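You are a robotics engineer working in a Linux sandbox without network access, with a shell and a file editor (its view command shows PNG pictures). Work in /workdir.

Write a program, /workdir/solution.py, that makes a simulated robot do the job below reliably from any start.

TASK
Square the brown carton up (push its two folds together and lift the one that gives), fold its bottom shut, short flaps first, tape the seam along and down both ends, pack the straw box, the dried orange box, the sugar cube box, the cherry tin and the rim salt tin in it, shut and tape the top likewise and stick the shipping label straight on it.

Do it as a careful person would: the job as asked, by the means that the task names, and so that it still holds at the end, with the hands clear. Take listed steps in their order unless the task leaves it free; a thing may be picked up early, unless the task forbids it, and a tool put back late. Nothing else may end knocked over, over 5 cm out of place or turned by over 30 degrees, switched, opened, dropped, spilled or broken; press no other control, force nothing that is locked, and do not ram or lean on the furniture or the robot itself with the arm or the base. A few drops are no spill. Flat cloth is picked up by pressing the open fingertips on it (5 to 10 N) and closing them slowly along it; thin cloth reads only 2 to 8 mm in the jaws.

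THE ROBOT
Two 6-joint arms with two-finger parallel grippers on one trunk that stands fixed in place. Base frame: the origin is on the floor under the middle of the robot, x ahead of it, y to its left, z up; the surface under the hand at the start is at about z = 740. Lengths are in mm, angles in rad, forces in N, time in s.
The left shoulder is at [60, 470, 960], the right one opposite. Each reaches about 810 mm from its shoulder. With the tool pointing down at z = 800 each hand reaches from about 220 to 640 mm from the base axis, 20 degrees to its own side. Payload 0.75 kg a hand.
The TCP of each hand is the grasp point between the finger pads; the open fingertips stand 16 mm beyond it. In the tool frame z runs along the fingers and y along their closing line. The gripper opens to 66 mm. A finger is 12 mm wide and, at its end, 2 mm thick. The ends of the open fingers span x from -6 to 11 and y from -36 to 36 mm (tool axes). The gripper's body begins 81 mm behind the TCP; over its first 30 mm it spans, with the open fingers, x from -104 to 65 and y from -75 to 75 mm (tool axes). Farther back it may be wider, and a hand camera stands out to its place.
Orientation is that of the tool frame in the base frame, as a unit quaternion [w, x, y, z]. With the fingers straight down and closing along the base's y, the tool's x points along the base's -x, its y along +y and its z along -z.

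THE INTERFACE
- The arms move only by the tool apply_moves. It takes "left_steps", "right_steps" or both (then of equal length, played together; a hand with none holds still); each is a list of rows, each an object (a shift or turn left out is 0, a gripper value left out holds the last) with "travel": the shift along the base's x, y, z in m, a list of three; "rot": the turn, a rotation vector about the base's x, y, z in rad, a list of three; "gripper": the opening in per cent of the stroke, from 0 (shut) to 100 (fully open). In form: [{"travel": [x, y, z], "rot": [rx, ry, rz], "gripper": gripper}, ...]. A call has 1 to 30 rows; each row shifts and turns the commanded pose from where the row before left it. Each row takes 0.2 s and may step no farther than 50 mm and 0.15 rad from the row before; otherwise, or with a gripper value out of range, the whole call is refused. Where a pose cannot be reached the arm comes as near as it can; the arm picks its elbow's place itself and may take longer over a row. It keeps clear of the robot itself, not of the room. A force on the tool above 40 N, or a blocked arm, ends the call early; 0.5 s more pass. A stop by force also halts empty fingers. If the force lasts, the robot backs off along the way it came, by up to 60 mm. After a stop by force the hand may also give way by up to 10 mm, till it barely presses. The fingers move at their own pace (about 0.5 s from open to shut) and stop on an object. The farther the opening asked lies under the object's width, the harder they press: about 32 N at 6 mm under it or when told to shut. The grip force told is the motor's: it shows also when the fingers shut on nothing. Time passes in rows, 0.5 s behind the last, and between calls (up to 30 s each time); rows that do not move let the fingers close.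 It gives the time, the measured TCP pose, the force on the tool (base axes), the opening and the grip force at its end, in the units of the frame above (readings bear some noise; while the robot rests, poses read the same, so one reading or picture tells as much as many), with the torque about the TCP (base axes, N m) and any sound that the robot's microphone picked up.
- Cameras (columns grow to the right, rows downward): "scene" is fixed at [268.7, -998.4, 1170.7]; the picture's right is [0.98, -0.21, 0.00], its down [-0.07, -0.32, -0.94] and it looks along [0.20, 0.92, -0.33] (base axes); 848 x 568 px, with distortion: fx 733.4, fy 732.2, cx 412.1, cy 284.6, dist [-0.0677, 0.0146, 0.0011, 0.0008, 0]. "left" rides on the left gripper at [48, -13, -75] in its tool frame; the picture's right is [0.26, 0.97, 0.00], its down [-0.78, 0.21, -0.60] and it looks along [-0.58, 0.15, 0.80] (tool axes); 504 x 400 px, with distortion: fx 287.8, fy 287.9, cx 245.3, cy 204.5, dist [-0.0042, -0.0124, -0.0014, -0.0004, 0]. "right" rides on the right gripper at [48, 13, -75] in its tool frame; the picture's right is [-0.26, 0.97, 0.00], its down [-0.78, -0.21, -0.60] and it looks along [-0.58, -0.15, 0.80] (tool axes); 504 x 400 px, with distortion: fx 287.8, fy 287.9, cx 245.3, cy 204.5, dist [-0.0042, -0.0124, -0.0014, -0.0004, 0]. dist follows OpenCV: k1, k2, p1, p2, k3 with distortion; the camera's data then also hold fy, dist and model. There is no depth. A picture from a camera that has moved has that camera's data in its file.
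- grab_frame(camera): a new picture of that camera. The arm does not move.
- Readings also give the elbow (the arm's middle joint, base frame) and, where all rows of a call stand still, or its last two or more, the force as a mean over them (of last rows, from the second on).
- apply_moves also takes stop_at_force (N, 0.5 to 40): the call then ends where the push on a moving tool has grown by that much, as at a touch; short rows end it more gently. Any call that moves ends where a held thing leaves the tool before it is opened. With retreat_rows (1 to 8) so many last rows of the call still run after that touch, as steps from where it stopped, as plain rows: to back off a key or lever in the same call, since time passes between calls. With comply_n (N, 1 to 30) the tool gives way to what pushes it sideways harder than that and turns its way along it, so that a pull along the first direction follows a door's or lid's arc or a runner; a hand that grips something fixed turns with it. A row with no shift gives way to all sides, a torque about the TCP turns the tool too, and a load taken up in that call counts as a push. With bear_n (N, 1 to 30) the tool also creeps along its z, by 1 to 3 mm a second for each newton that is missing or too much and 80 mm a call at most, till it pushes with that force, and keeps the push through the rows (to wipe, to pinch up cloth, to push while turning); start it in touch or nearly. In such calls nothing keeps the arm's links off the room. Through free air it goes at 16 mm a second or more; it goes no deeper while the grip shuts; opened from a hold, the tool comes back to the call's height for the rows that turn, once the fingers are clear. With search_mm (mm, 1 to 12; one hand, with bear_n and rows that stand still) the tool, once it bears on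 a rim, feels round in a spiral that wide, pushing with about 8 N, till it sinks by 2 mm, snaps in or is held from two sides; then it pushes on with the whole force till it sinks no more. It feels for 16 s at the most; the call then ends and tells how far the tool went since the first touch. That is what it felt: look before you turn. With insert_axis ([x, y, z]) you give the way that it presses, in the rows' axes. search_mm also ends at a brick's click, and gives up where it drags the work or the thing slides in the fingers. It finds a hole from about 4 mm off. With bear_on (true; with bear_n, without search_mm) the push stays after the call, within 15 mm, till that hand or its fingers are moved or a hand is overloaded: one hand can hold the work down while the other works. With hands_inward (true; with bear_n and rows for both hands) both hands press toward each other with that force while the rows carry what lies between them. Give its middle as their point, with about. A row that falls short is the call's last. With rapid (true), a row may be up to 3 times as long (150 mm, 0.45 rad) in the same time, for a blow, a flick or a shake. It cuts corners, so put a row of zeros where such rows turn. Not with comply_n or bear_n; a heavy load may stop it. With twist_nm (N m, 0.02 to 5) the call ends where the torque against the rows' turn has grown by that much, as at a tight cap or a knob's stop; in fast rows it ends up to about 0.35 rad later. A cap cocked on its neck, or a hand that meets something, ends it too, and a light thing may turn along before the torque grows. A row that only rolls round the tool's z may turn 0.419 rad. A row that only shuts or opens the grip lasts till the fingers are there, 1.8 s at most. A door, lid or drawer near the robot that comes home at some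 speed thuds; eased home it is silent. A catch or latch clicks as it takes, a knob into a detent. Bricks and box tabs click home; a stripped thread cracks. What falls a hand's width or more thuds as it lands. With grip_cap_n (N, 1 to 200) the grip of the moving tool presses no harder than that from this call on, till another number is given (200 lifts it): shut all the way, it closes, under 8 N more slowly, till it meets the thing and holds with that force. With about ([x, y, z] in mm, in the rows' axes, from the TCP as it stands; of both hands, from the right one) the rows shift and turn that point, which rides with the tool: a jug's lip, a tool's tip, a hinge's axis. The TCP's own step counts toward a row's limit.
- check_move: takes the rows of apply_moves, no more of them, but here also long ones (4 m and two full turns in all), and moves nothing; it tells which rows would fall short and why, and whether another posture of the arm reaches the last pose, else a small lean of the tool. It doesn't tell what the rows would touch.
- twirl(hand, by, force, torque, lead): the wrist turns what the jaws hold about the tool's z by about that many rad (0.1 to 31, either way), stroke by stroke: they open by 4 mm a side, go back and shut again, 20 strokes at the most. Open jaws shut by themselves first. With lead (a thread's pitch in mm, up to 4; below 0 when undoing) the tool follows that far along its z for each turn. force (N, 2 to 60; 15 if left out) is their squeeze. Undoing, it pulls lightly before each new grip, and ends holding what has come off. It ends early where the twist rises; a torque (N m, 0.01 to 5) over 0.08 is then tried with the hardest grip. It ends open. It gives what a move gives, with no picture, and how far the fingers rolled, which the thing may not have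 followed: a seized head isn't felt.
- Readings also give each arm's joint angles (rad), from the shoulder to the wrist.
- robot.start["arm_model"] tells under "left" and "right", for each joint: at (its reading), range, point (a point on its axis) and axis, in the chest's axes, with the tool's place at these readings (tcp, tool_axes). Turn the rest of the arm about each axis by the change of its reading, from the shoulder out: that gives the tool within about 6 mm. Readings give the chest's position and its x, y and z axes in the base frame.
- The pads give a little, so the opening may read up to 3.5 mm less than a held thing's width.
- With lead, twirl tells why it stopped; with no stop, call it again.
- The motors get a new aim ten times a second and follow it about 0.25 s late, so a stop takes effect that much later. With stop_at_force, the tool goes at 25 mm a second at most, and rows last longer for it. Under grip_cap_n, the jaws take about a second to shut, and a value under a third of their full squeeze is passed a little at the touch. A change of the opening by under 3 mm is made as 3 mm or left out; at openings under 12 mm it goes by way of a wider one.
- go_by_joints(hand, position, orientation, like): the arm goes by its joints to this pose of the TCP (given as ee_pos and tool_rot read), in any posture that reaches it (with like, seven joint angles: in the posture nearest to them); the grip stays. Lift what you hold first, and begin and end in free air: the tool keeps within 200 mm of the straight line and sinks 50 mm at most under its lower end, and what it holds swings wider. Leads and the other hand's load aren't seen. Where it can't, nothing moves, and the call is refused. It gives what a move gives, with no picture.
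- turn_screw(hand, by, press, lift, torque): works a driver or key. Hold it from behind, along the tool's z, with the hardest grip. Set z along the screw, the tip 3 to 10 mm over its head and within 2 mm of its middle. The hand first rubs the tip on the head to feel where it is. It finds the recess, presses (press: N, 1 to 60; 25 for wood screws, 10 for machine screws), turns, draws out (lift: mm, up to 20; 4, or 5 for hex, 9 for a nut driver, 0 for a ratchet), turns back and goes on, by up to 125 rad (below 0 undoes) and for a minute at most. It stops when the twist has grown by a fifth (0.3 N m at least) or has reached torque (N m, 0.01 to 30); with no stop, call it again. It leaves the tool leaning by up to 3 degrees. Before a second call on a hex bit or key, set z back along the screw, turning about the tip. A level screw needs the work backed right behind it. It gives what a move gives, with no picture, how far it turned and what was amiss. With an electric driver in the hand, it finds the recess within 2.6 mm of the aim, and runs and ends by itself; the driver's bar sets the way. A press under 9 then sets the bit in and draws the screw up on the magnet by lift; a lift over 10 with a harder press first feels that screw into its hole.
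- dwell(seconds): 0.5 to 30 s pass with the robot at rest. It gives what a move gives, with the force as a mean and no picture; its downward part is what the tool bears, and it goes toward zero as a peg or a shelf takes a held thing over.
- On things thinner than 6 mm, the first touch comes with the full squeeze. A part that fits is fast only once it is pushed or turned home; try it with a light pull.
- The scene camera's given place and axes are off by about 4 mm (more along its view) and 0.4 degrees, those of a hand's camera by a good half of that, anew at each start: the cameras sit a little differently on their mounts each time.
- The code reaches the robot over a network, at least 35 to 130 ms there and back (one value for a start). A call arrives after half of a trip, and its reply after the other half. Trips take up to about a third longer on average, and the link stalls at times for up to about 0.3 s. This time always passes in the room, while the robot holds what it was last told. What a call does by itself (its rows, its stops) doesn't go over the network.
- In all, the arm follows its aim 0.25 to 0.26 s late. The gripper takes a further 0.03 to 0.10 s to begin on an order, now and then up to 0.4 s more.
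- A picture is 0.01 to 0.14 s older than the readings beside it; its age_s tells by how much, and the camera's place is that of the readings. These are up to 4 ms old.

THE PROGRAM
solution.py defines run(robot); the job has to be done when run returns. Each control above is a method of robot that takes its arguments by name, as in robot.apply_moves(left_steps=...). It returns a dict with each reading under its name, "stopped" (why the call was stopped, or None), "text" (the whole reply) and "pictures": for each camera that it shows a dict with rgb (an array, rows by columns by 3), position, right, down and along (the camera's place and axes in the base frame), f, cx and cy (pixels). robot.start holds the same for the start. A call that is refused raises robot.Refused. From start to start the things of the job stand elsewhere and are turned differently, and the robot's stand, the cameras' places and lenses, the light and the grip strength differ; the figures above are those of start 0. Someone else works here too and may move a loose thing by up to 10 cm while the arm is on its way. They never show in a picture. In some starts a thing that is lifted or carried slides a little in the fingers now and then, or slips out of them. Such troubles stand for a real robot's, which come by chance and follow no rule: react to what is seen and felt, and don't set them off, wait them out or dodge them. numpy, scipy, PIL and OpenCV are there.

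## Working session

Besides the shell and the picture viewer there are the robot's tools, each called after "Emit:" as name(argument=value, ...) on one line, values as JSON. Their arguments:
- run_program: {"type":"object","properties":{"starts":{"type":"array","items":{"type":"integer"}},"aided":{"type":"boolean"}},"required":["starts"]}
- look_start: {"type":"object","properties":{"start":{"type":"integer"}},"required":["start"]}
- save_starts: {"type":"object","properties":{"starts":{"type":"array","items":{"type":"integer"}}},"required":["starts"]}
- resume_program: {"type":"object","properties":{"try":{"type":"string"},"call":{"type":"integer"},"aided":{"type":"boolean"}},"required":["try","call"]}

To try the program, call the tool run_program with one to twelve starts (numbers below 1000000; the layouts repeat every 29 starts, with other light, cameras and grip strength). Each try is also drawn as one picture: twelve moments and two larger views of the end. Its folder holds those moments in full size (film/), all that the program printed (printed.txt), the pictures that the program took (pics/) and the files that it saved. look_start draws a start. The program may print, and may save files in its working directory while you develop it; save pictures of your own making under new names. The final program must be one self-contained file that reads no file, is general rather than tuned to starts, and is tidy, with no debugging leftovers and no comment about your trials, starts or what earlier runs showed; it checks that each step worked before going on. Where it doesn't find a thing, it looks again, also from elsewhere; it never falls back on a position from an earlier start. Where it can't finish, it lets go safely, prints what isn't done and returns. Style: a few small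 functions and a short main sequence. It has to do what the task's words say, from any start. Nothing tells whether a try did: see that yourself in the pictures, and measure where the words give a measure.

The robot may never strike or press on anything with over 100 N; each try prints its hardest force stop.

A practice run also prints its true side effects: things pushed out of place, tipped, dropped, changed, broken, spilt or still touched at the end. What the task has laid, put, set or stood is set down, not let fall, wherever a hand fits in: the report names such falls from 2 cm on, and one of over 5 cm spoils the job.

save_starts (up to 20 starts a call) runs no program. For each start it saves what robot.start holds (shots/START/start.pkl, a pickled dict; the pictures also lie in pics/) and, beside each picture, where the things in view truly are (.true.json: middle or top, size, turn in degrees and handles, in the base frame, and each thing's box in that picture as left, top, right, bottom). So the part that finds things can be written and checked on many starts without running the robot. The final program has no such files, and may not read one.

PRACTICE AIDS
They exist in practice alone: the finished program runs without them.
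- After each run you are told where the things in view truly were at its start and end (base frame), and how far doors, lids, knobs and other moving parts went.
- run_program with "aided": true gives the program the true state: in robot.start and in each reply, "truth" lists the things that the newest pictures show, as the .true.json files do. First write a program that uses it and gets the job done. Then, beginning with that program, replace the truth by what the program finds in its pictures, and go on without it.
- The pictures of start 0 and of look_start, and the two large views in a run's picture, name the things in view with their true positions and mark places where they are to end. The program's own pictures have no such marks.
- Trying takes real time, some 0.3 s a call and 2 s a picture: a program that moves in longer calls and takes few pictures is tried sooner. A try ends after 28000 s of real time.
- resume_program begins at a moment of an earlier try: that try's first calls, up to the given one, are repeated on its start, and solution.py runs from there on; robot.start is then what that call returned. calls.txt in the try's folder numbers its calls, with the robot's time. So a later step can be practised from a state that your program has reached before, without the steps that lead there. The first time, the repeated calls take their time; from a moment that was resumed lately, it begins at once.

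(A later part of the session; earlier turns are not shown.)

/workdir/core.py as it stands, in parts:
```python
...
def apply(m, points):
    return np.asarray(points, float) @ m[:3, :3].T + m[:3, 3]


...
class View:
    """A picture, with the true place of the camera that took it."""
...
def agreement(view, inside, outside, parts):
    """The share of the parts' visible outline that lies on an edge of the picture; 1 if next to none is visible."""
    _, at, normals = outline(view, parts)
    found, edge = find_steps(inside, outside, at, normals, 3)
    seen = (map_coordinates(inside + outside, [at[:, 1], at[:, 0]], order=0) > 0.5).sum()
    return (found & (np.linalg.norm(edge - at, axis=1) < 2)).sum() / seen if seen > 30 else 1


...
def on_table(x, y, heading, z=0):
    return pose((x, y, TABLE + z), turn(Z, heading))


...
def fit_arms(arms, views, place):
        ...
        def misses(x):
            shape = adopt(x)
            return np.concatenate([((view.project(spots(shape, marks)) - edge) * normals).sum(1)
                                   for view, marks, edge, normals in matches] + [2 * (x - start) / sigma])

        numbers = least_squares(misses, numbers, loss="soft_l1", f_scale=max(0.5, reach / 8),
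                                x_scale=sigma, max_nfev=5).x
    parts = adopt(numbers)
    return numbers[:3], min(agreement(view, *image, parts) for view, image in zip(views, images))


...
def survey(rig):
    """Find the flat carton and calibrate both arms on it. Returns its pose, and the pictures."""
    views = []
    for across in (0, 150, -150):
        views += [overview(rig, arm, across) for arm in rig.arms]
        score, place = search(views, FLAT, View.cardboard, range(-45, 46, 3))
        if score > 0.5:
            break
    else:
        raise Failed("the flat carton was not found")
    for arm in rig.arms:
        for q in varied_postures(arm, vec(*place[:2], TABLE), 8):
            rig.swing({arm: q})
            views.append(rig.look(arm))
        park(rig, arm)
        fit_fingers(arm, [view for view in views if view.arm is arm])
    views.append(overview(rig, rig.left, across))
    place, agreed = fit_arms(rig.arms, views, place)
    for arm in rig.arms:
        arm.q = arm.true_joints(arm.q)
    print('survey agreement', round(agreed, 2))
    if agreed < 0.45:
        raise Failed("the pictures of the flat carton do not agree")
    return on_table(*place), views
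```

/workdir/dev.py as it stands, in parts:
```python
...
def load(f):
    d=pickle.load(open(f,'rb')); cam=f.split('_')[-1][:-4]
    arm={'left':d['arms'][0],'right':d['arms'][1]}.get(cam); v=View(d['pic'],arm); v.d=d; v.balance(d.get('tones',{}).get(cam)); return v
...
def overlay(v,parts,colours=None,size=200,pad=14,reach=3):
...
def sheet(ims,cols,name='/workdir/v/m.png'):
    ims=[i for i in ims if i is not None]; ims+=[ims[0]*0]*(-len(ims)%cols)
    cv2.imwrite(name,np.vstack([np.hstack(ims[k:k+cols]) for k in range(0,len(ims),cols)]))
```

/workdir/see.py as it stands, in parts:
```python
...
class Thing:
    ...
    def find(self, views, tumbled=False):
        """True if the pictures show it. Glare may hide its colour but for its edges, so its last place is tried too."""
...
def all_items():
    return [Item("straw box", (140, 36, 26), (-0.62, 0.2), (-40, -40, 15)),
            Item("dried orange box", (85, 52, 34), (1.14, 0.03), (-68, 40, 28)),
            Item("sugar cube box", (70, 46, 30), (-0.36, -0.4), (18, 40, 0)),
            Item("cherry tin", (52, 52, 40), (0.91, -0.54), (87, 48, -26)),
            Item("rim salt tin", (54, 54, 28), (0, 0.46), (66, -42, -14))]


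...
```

View /workdir/v/m.png

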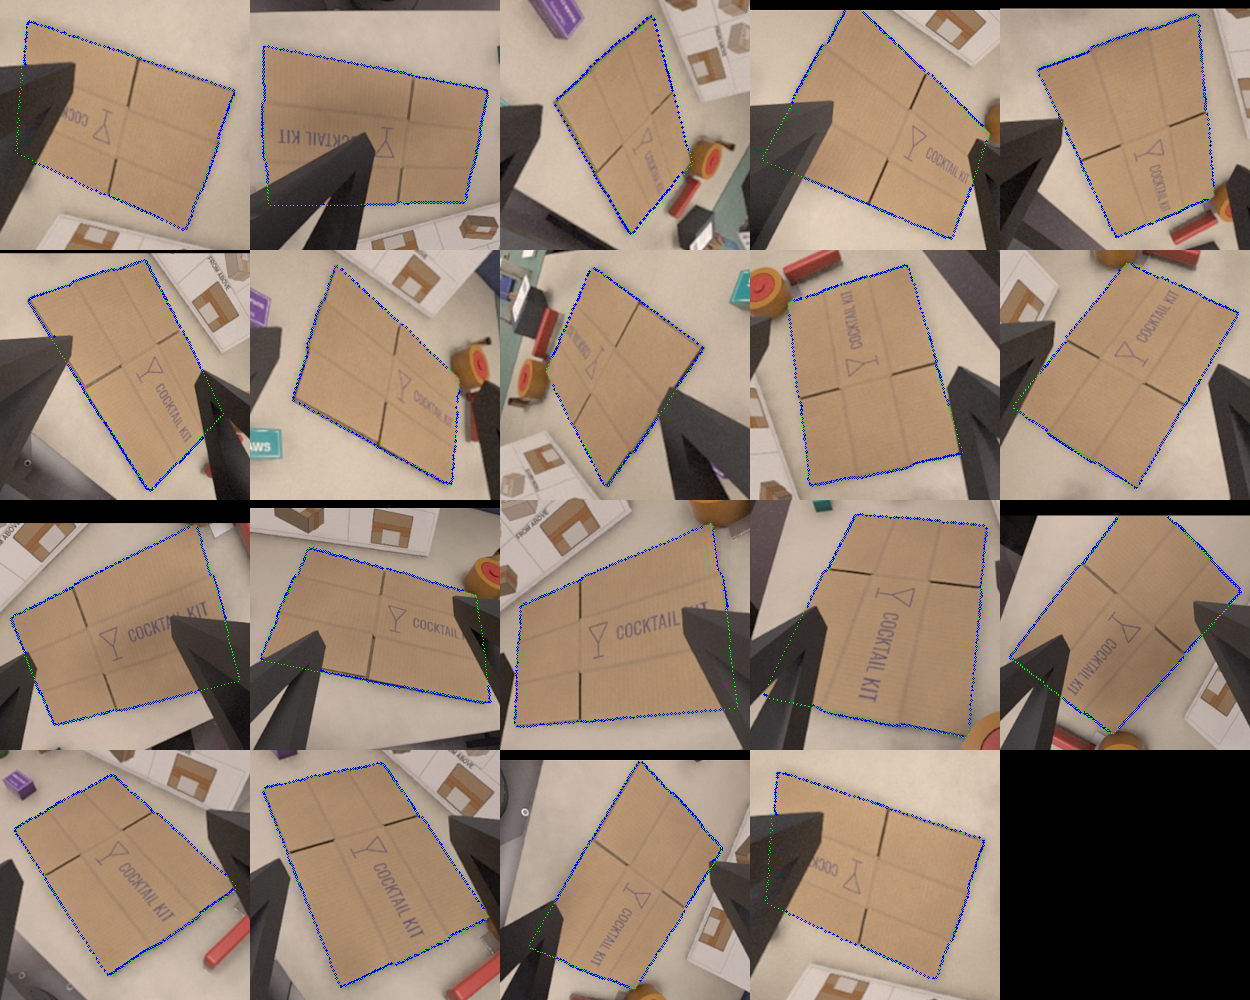

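```bash
cd /workdir && python3 - <<'E'
s=open('core.py').read()
s=s.replace("return numbers[:3], min(agreement(view, *image, parts) for view, image in zip(views, images))","return numbers[:3], sorted(agreement(view, *image, parts) for view, image in zip(views, images))[2]")
s=s.replace("if agreed < 0.45:","if agreed < 0.55:")
open('core.py','w').write(s)
E
cut -c1-200 runs/087_start2/printed.txt | head -30; cat l2.py
```

```text
survey agreement 0.82
[475.  -4.] [[415.0, -30.0, 3.0], [415.0, -70.0, 60.0], [415.0, 31.0, 85.0]]
== mark bench at call 51
#54 sugar  seen true [659.0, 132.0, 755.0] 44.0 tilt 0  est [679.4 125.2 -47.5] score 0.67 m 0.63
#63 sugar  gripped true [659.0, 132.0, 755.0] 44.0 tilt 0  w 0.0 e [ 9.6  1.  20. ] F [ 2.  0. 31.] held [689.6 126.1 775.7]
Trying again, as the fingers missed the sugar cube box.
#74 sugar  seen true [658.0, 133.0, 755.0] 44.0 tilt 0  est [657.8 130.3  45.5] score 0.74 m 0.81
[70. 30. 46.]
#77 sugar  seen true [658.0, 133.0, 755.0] 44.0 tilt 0  est [ 655.8  133.7 -136. ] score 0.61 m 0.47
#82 sugar  gripped true [673.0, 110.0, 755.0] 39.0 tilt 0  w 0.0 e [3.1 1.  2.9] F [-0.  0.  3.] held [659.  134.6 765.9]
Trying again, as the fingers missed the sugar cube box.
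#93 sugar  seen true [673.0, 110.0, 755.0] 39.0 tilt 0  est [675.8 103.4  38.3] score 0.86 m 0.78
[70. 46. 30.]
Trying again, as the sugar cube box is out of reach.
#104 sugar  seen true [673.0, 110.0, 755.0] 39.0 tilt 0  est [670.9 107.   42.1] score 0.74 m 0.75
[70. 30. 46.]
#107 sugar  seen true [673.0, 110.0, 755.0] 39.0 tilt 0  est [ 670.1  111.8 -142. ] score 0.62 m 0.47
#114 sugar  gripped true [684.0, 90.0, 755.0] 34.0 tilt 0  w 0.6 e [5.2 1.2 2.7] F [ 2. -2.  4.] held [675.3 113.2 765.8]
Traceback (most recent call last):
  File "solution.py", line 7, in run
    make_room(g,b); erect(g,b)
    ~~~~~~~~~^^^^^
  File "/workdir/job.py", line 200, in make_room
    persist(4, lambda attempt: clear(item), lambda: recover_item(rig, item))
    ~~~~~~~^^^^^^^^^^^^^^^^^^^^^^^^^^^^^^^^^^^^^^^^^^^^^^^^^^^^^^^^^^^^^^^^^
  File "/workdir/core.py", line 23, in persist
from fake import *
from job import *
def aligned(item,pitches,tilts,ends):
    end=item.size[0]/2-18
    return [(t,al,p,y,pose(X*al,turn(Z,y))@item_grip(item,p,t)) for t in tilts for al in ([0,end,-end] if ends and not item.round else [0]) for p in pitches for y in yaws(item)]
for i in range(29):
    g=Fake(i); b=Bench.__new__(Bench); b.items,b.gun,b.label,b.flat=things_of(i); b.packed=[]
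    for it in b.items:
        S=b.solids(it,(b.flat,(274,410,20)))
        r0=best_grip(g.left,it,it.pose,[x[-1] for x in aligned(it,(0,20,-20,35,-35,50,-50),(0,),False)],S)[0]
        if r0<0.08:
            out=f'{i} {it.name[:6]} {np.round(it.pose[:2,3])} h{bearing(it.pose[:3,0]):.0f}'
            for arm in g.arms:
                d=it.pose[:3,3]-arm.shoulder; out+=f' | {arm.name[0]} d{np.hypot(*d[:2]):.0f} rel{(bearing(it.pose[:3,0])-bearing(d)+90)%180-90:.0f}'
                for P,T,E in (((0,20,-20,35,-35,50,-50,60,-60),(0,),False),((0,20,-20,35,-35,50,-50,60,-60),(0,),True),((0,20,-20,35,-35,50,-50,60,-60),(10,-10,18,-18),True),((0,20,-20,35,-35,50,-50,60,-60),(25,-25,32,-32),True)):
                    out+=f' {best_grip(arm,it,it.pose,[x[-1] for x in aligned(it,P,T,E)],S)[0]:.2f}'
            print(out)
```

```bash
cd /workdir && ls runs/087_start2/p_*.pkl | xargs -n1 basename | tr '\n' ' ' | cut -c280- && cat > s2.py <<'E'
from dev import *
from see import *
import glob
it=all_items()[2]; ims=[]
for n in (49,51,54,71,74,77,90,93):
    f=glob.glob(f'runs/087_start2/p_{n:03d}_*.pkl')
    if not f: continue
    v=load(f[0]); t=[t for t in v.d['truth'] if t['name']==it.name]
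    if not t: continue
    t=t[0]; P=apply(on_table(*t['centre'][:2],t['yaw']),it.shapes[0][0]); 
    a=overlay(v,P,it.colours,size=250,pad=30); 
    if a is None: continue
    ins,out=it.colours(v); w=View.__new__(View); w.__dict__.update(v.__dict__); w.rgb=(np.dstack([ins,out*.5,ins*0])*255).astype(np.uint8)
    ims+=[a,overlay(w,P,size=250,pad=30)]
    it.pose=None; it.find([v]); print(n,f[0][-9:],t['centre'],t['yaw'],it.dbg)
sheet(ims,4)
E
python3 s2.py
```

```text
p_046_left.pkl p_049_left.pkl p_051_right.pkl p_054_left.pkl p_072_left.pkl p_074_left.pkl p_077_left.pkl p_091_left.pkl p_093_left.pkl p_102_left.pkl p_104_left.pkl p_107_left.pkl 
49 _left.pkl [659.0, 132.0, 755.0] 44.0 (np.float32(0.6168854), array([679.96, 124.23, -47.44]), np.float64(0.6))
54 _left.pkl [659.0, 132.0, 755.0] 44.0 (0, array([0., 0., 0.]), 0)
74 _left.pkl [658.0, 133.0, 755.0] 44.0 (np.float32(0.8610228), array([660.97, 126.58,  43.91]), np.float64(0.6904761904761905))
77 _left.pkl [658.0, 133.0, 755.0] 44.0 (np.float32(0.6205117), array([660.63, 128.86,  41.64]), np.float64(0.7368421052631579))
93 _left.pkl [673.0, 110.0, 755.0] 39.0 (np.float32(0.6078888), array([677.1 , 104.  ,  41.75]), np.float64(0.7307692307692307))
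```

View /workdir/v/m.png

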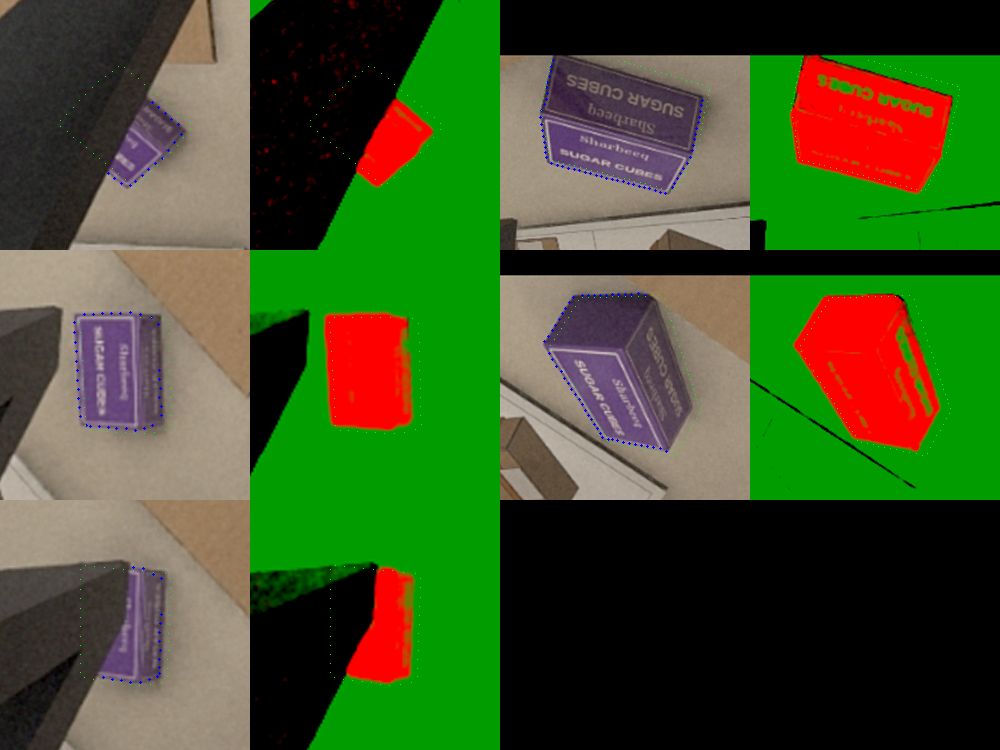

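```bash
cd /workdir && awk '/mark long/,/mark taped/' runs/084_start0/printed.txt | sed 's/ in \[[^]]*\] [-0-9.]*//' | cut -c1-230; cat runs/086_start*/printed.txt | cut -c1-200 | tail -20
```

```text
== mark long at call 194
#198 located [417.  -69.4 877. ] 57.7 sq 91.6 [91. 90. 91. 89.] m 0.75 | #198  =
#200 tape g seen true [514.0, -363.0, 769.0] 5.0 tilt 0 STALE est [ 516.  -365.6    5.1] score 0.56 m 0.61
#208 gripped gun [514.0, -366.0, 769.0] 3.0 0 740.0 grip at [-46.5 -14.4  -2.6] beta 12.2 w 24.4 F 12.3 e [ 1.  1. -0.] [-0.1   0.49 -2.69] 
#210 tight gun [548.0, -377.0, 836.0] -6.0 28 738.0 grip at [-52.  -15.6  -3.7] beta 40.7 w 21.8 F 31.3 e [2. 0. 0.] [-0.04  0.8  -2.79] 
#211 lifted gun [535.0, -375.0, 940.0] -7.0 54 798.0 grip at [-51.7 -16.3  -3.8] beta 40.6 w 21.8 F 31.0 e [-0.  1. -0.] [ 0.12  1.75 -2.9 ] 
#213 hanging gun [409.0, -428.0, 1021.0] 63.0 94 865.0 grip at [-60.4 -15.1  -4.8] beta 43.8 w 21.8 F 31.4 e [ 1. -1.  2.] [ 0.94  1.26 -1.56] 
in hand (array([-59.71, -16.62,  -4.65,   0.82,  43.78]), np.float64(0.43147208121827413))
== mark gun at call 214
#216 to [-152   55   10] beta 44 roller -152 50 across -2 psi 10 F 6 -8 e [-0. -0.  5.] #216  =
#219 to [-136   55   10] beta 44 roller -136 59 across -1 psi 11 F -8 -2 e [ 0. -1. -3.] #219  =
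#220 to [-136   55   10] beta 44 roller -138 58 across -2 psi 14 F -9 -4 e [ 9. -3. -2.] #220  =
  #221 >> ['heard: rip']
#221 to [-136    8   12] beta 44 roller -137 9 across -3 psi 16 F -5 -10 e [11. -4. -1.] #221  =
#222 to [-108  -15   16] beta 44 roller -112 -14 across -2 psi 18 F -6 2 e [ 0. -1. -0.] #222  front [364.0, -139.0, 876.0] -31.0 90 kB=90 fB=90 fT=2 lB=90 lw=87.7 rB=90 rw=87.7
  #223 >> ['heard: rip']
#223 to [-108  -12   16] beta 44 roller -110 -10 across -1 psi 18 F -0 2 e [ 3. -0. -2.] #223  =
  #224 >> ['heard: rip']
#224 to [-60 -12  20] beta 44 roller -68 -10 across 0 psi 22 F -3 7 e [-2. -1. -2.] #224  =
  #231 >> ['heard: rip, rip, rip, rip']
#231 to [110 -12  52] beta 45 roller 98 -12 across 1 psi 56 F -8 -1 e [-1. -0. -8.] #231  =
#232 to [137  16  55] beta 44 roller 138 16 across 0 psi 55 F 3 -0 e [2. 0. 2.] #232  =
  #233 >> ['heard: rip']
#233 to [136  16  55] beta 45 roller 136 27 across -2 psi 52 F 4 -4 e [-5. -2. -0.] #233  =
  #234 >> ['heard: rip']
#234 to [136  68  55] beta 44 roller 137 74 across -1 psi 51 F 7 1 e [-8. -1.  6.] #234  front [364.0, -139.0, 876.0] -31.0 90 kB=90 fB=90 fT=2 lB=90 lw=87.7 rB=90 rw=87.7
#235 to [156 -35  38] beta 45 roller 165 -28 across -1 psi 35 F -1 -9 e [1. 2. 0.] #235  =
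  #236 >> ['heard: snap']
#238 back gun [536.0, -375.0, 936.0] -7.0 60 788.0 grip at [-60.3 -16.2  -5.5] beta 47.2 w 21.8 F 31.3 e [-1.  1.  6.] [ 0.12  1.75 -2.92] 
#239 nose down gun [558.0, -378.0, 842.0] -7.0 32 735.0 grip at [-60.3 -15.   -4.9] beta 45.3 w 21.8 F 31.1 e [ 5.  1. 12.] [-0.04  0.8  -2.8 ] 
#241 lying gun [527.0, -375.0, 770.0] -6.0 1 739.0 grip at [-57.  -15.4  -0.8] beta 12.3 w 21.8 F 13.1 e [1. 1. 0.] [-0.1  0.5 -2.7] 
#243 let go gun [527.0, -375.0, 769.0] -6.0 0 740.0 grip at [-57.1 -14.6 143.4] beta 12.4 w 45.9 F 0.0 e [1. 1. 1.] [-0.04  0.91 -2.77] 
== mark taped at call 246
[[   1.      0.01    0.    568.34]
 [  -0.01    1.      0.   -509.  ]
 [   0.      0.      1.    740.  ]
 [   0.      0.      0.      1.  ]]
[array([-0.57,  0.76,  1.91,  1.63,  1.27, -0.84]), array([-0.57,  0.76,  1.91, -1.51, -1.27,  2.3 ])]
#56 at {'centre': [565.0, -505.0, 815.0], 'size': [76.0, 114.0, 0.0], 'yaw': -90.0, 'tilt': 0, 'foot_top_z': [814.0, 816.0]} w 24.1 e [ 0.1 -0.5 -0. ] F [-7.  3.  4.] [-0.59  0.76  1.91  1.68  1.29 -0
#59 pinched {'centre': [566.0, -505.0, 821.0], 'size': [76.0, 114.0, 0.0], 'yaw': -90.0, 'tilt': 0, 'foot_top_z': [815.0, 827.0]} w 0.0 e [ 2.  -0.4  3.5] F [-10.   0.  12.] [-0.59  0.76  1.91  1.69  
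#62 up0 {'centre': [563.0, -503.0, 826.0], 'size': [76.0, 114.0, 0.0], 'yaw': -90.0, 'tilt': 11, 'foot_top_z': [815.0, 838.0]} w 0.0 e [-0.3  0.6 -0.8] F [ 6. -4. -8.] [-0.59  0.72  1.93  1.67  1.29 -
#64 up1 {'centre': [564.0, -504.0, 836.0], 'size': [76.0, 114.0, 0.0], 'yaw': -89.0, 'tilt': 22, 'foot_top_z': [815.0, 857.0]} w 0.0 e [-1.2  0.2 -0.9] F [ 1. -0. -5.] [-0.58  0.67  1.93  1.66  1.28 -
#66 up2 {'centre': [571.0, -507.0, 850.0], 'size': [76.0, 114.0, 0.0], 'yaw': -86.0, 'tilt': 35, 'foot_top_z': [817.0, 883.0]} w 0.0 e [0.  0.3 0.1] F [-2.  1. -5.] [-0.56  0.61  1.9   1.65  1.26 -0.7
#68 up3 {'centre': [575.0, -507.0, 890.0], 'size': [76.0, 114.0, 0.0], 'yaw': -86.0, 'tilt': 36, 'foot_top_z': [857.0, 923.0]} w 0.0 e [-0.4 -1.   0.4] F [-2.  0. -6.] [-0.56  0.52  1.89  1.61  1.26 -
#70 up4 {'centre': [556.0, -505.0, 949.0], 'size': [76.0, 114.0, 0.0], 'yaw': -86.0, 'tilt': 36, 'foot_top_z': [916.0, 983.0]} w 0.0 e [ 0.4 -0.1 -0.2] F [ 9. -5. -4.] [-0.59  0.34  1.93  1.56  1.29 -
#73 carried {'centre': [494.0, -356.0, 949.0], 'size': [76.0, 114.0, 0.0], 'yaw': -86.0, 'tilt': 36, 'foot_top_z': [916.0, 982.0]} w 0.0 e [-0.7 -1.3  1. ] F [ 6. -3. -4.] [-0.24  0.06  2.38  1.88  1.
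#76 opened {'centre': [489.0, -353.0, 941.0], 'size': [76.0, 114.0, 0.0], 'yaw': -89.0, 'tilt': 41, 'foot_top_z': [906.0, 977.0]} w 20.0 e [-1.   0.1  0.7] F [ 6. -3. -5.] [-0.23  0.05  2.38  1.89  1.
```

```bash
cd /workdir && grep -l "snap'" runs/*/printed.txt | tr '\n' ' '; echo; for r in $(grep -l "snap'" runs/*/printed.txt | tail -4 | head -3); do echo $r; grep -B3 -A1 "snap'" $r | sed 's/ in \[[^]]*\] [-0-9.]*//' | cut -c1-130; done; ls runs/084_start0/p_2[3-6]*
```

```text
runs/074_start0/printed.txt runs/075_start0/printed.txt runs/076_start0/printed.txt runs/080_start0/printed.txt runs/083_start0/printed.txt runs/084_start0/printed.txt 
runs/076_start0/printed.txt
#216 down beta 31 roller along 135 across -1 z -59 psi 56 F 6 1  #216  front [377.0, -120.0, 876.0] -33.0 90 kB=90 kT=1 fB=90 fT=3
== mark down at call 217
#218 tilt 50 beta 31 roller along 135 across -3 z -64 psi 45 F 11 -6  #218  front [378.0, -119.0, 876.0] -33.0 90 kB=90 kT=2 fB=90
  #219 >> ['heard: snap']
#219 tilt 43 beta 31 roller along 136 across -3 z -61 psi 38 F 10 -5  #219  front [378.0, -119.0, 876.0] -33.0 90 kB=90 kT=2 fB=90
runs/080_start0/printed.txt
#185 to [136  68  55] beta 48 roller 135 71 across 1 psi 51 F 7 1 e [-9. -1.  6.] #185  =
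#186 to [138  68  36] beta 46 roller 147 67 across -0 psi 31 F 15 1 e [-4. -0.  9.] #186  front [378.0, -119.0, 876.0] -33.0 90 kB
#187 to [156 -35  38] beta 47 roller 169 -28 across 3 psi 33 F -9 -11 e [2. 2. 0.] #187  =
  #188 >> ['heard: snap']
== mark taped at call 189
runs/083_start0/printed.txt
#183 to [136  58  48] beta 47 roller 137 72 across -3 psi 42 F 12 -5 e [-14.  -2.  -1.] #183  =
#184 to [137  58  42] beta 45 roller 139 64 across -0 psi 36 F 14 -2 e [-12.  -1.   5.] #184  =
#185 to [139  58  36] beta 45 roller 144 61 across -1 psi 30 F 12 -0 e [-10.  -2.   7.] #185  =
  #186 >> ['heard: snap']
#186 to [156 -35  38] beta 45 roller 170 -26 across 2 psi 33 F -4 -10 e [0. 1. 0.] #186  =
runs/084_start0/p_248_left.pkl
runs/084_start0/p_248_left.png
runs/084_start0/p_249_right.pkl
runs/084_start0/p_249_right.png
runs/084_start0/p_259_scene.pkl
runs/084_start0/p_259_scene.png
runs/084_start0/p_265_left.pkl
runs/084_start0/p_265_left.png
runs/084_start0/p_266_right.pkl
runs/084_start0/p_266_right.png
```

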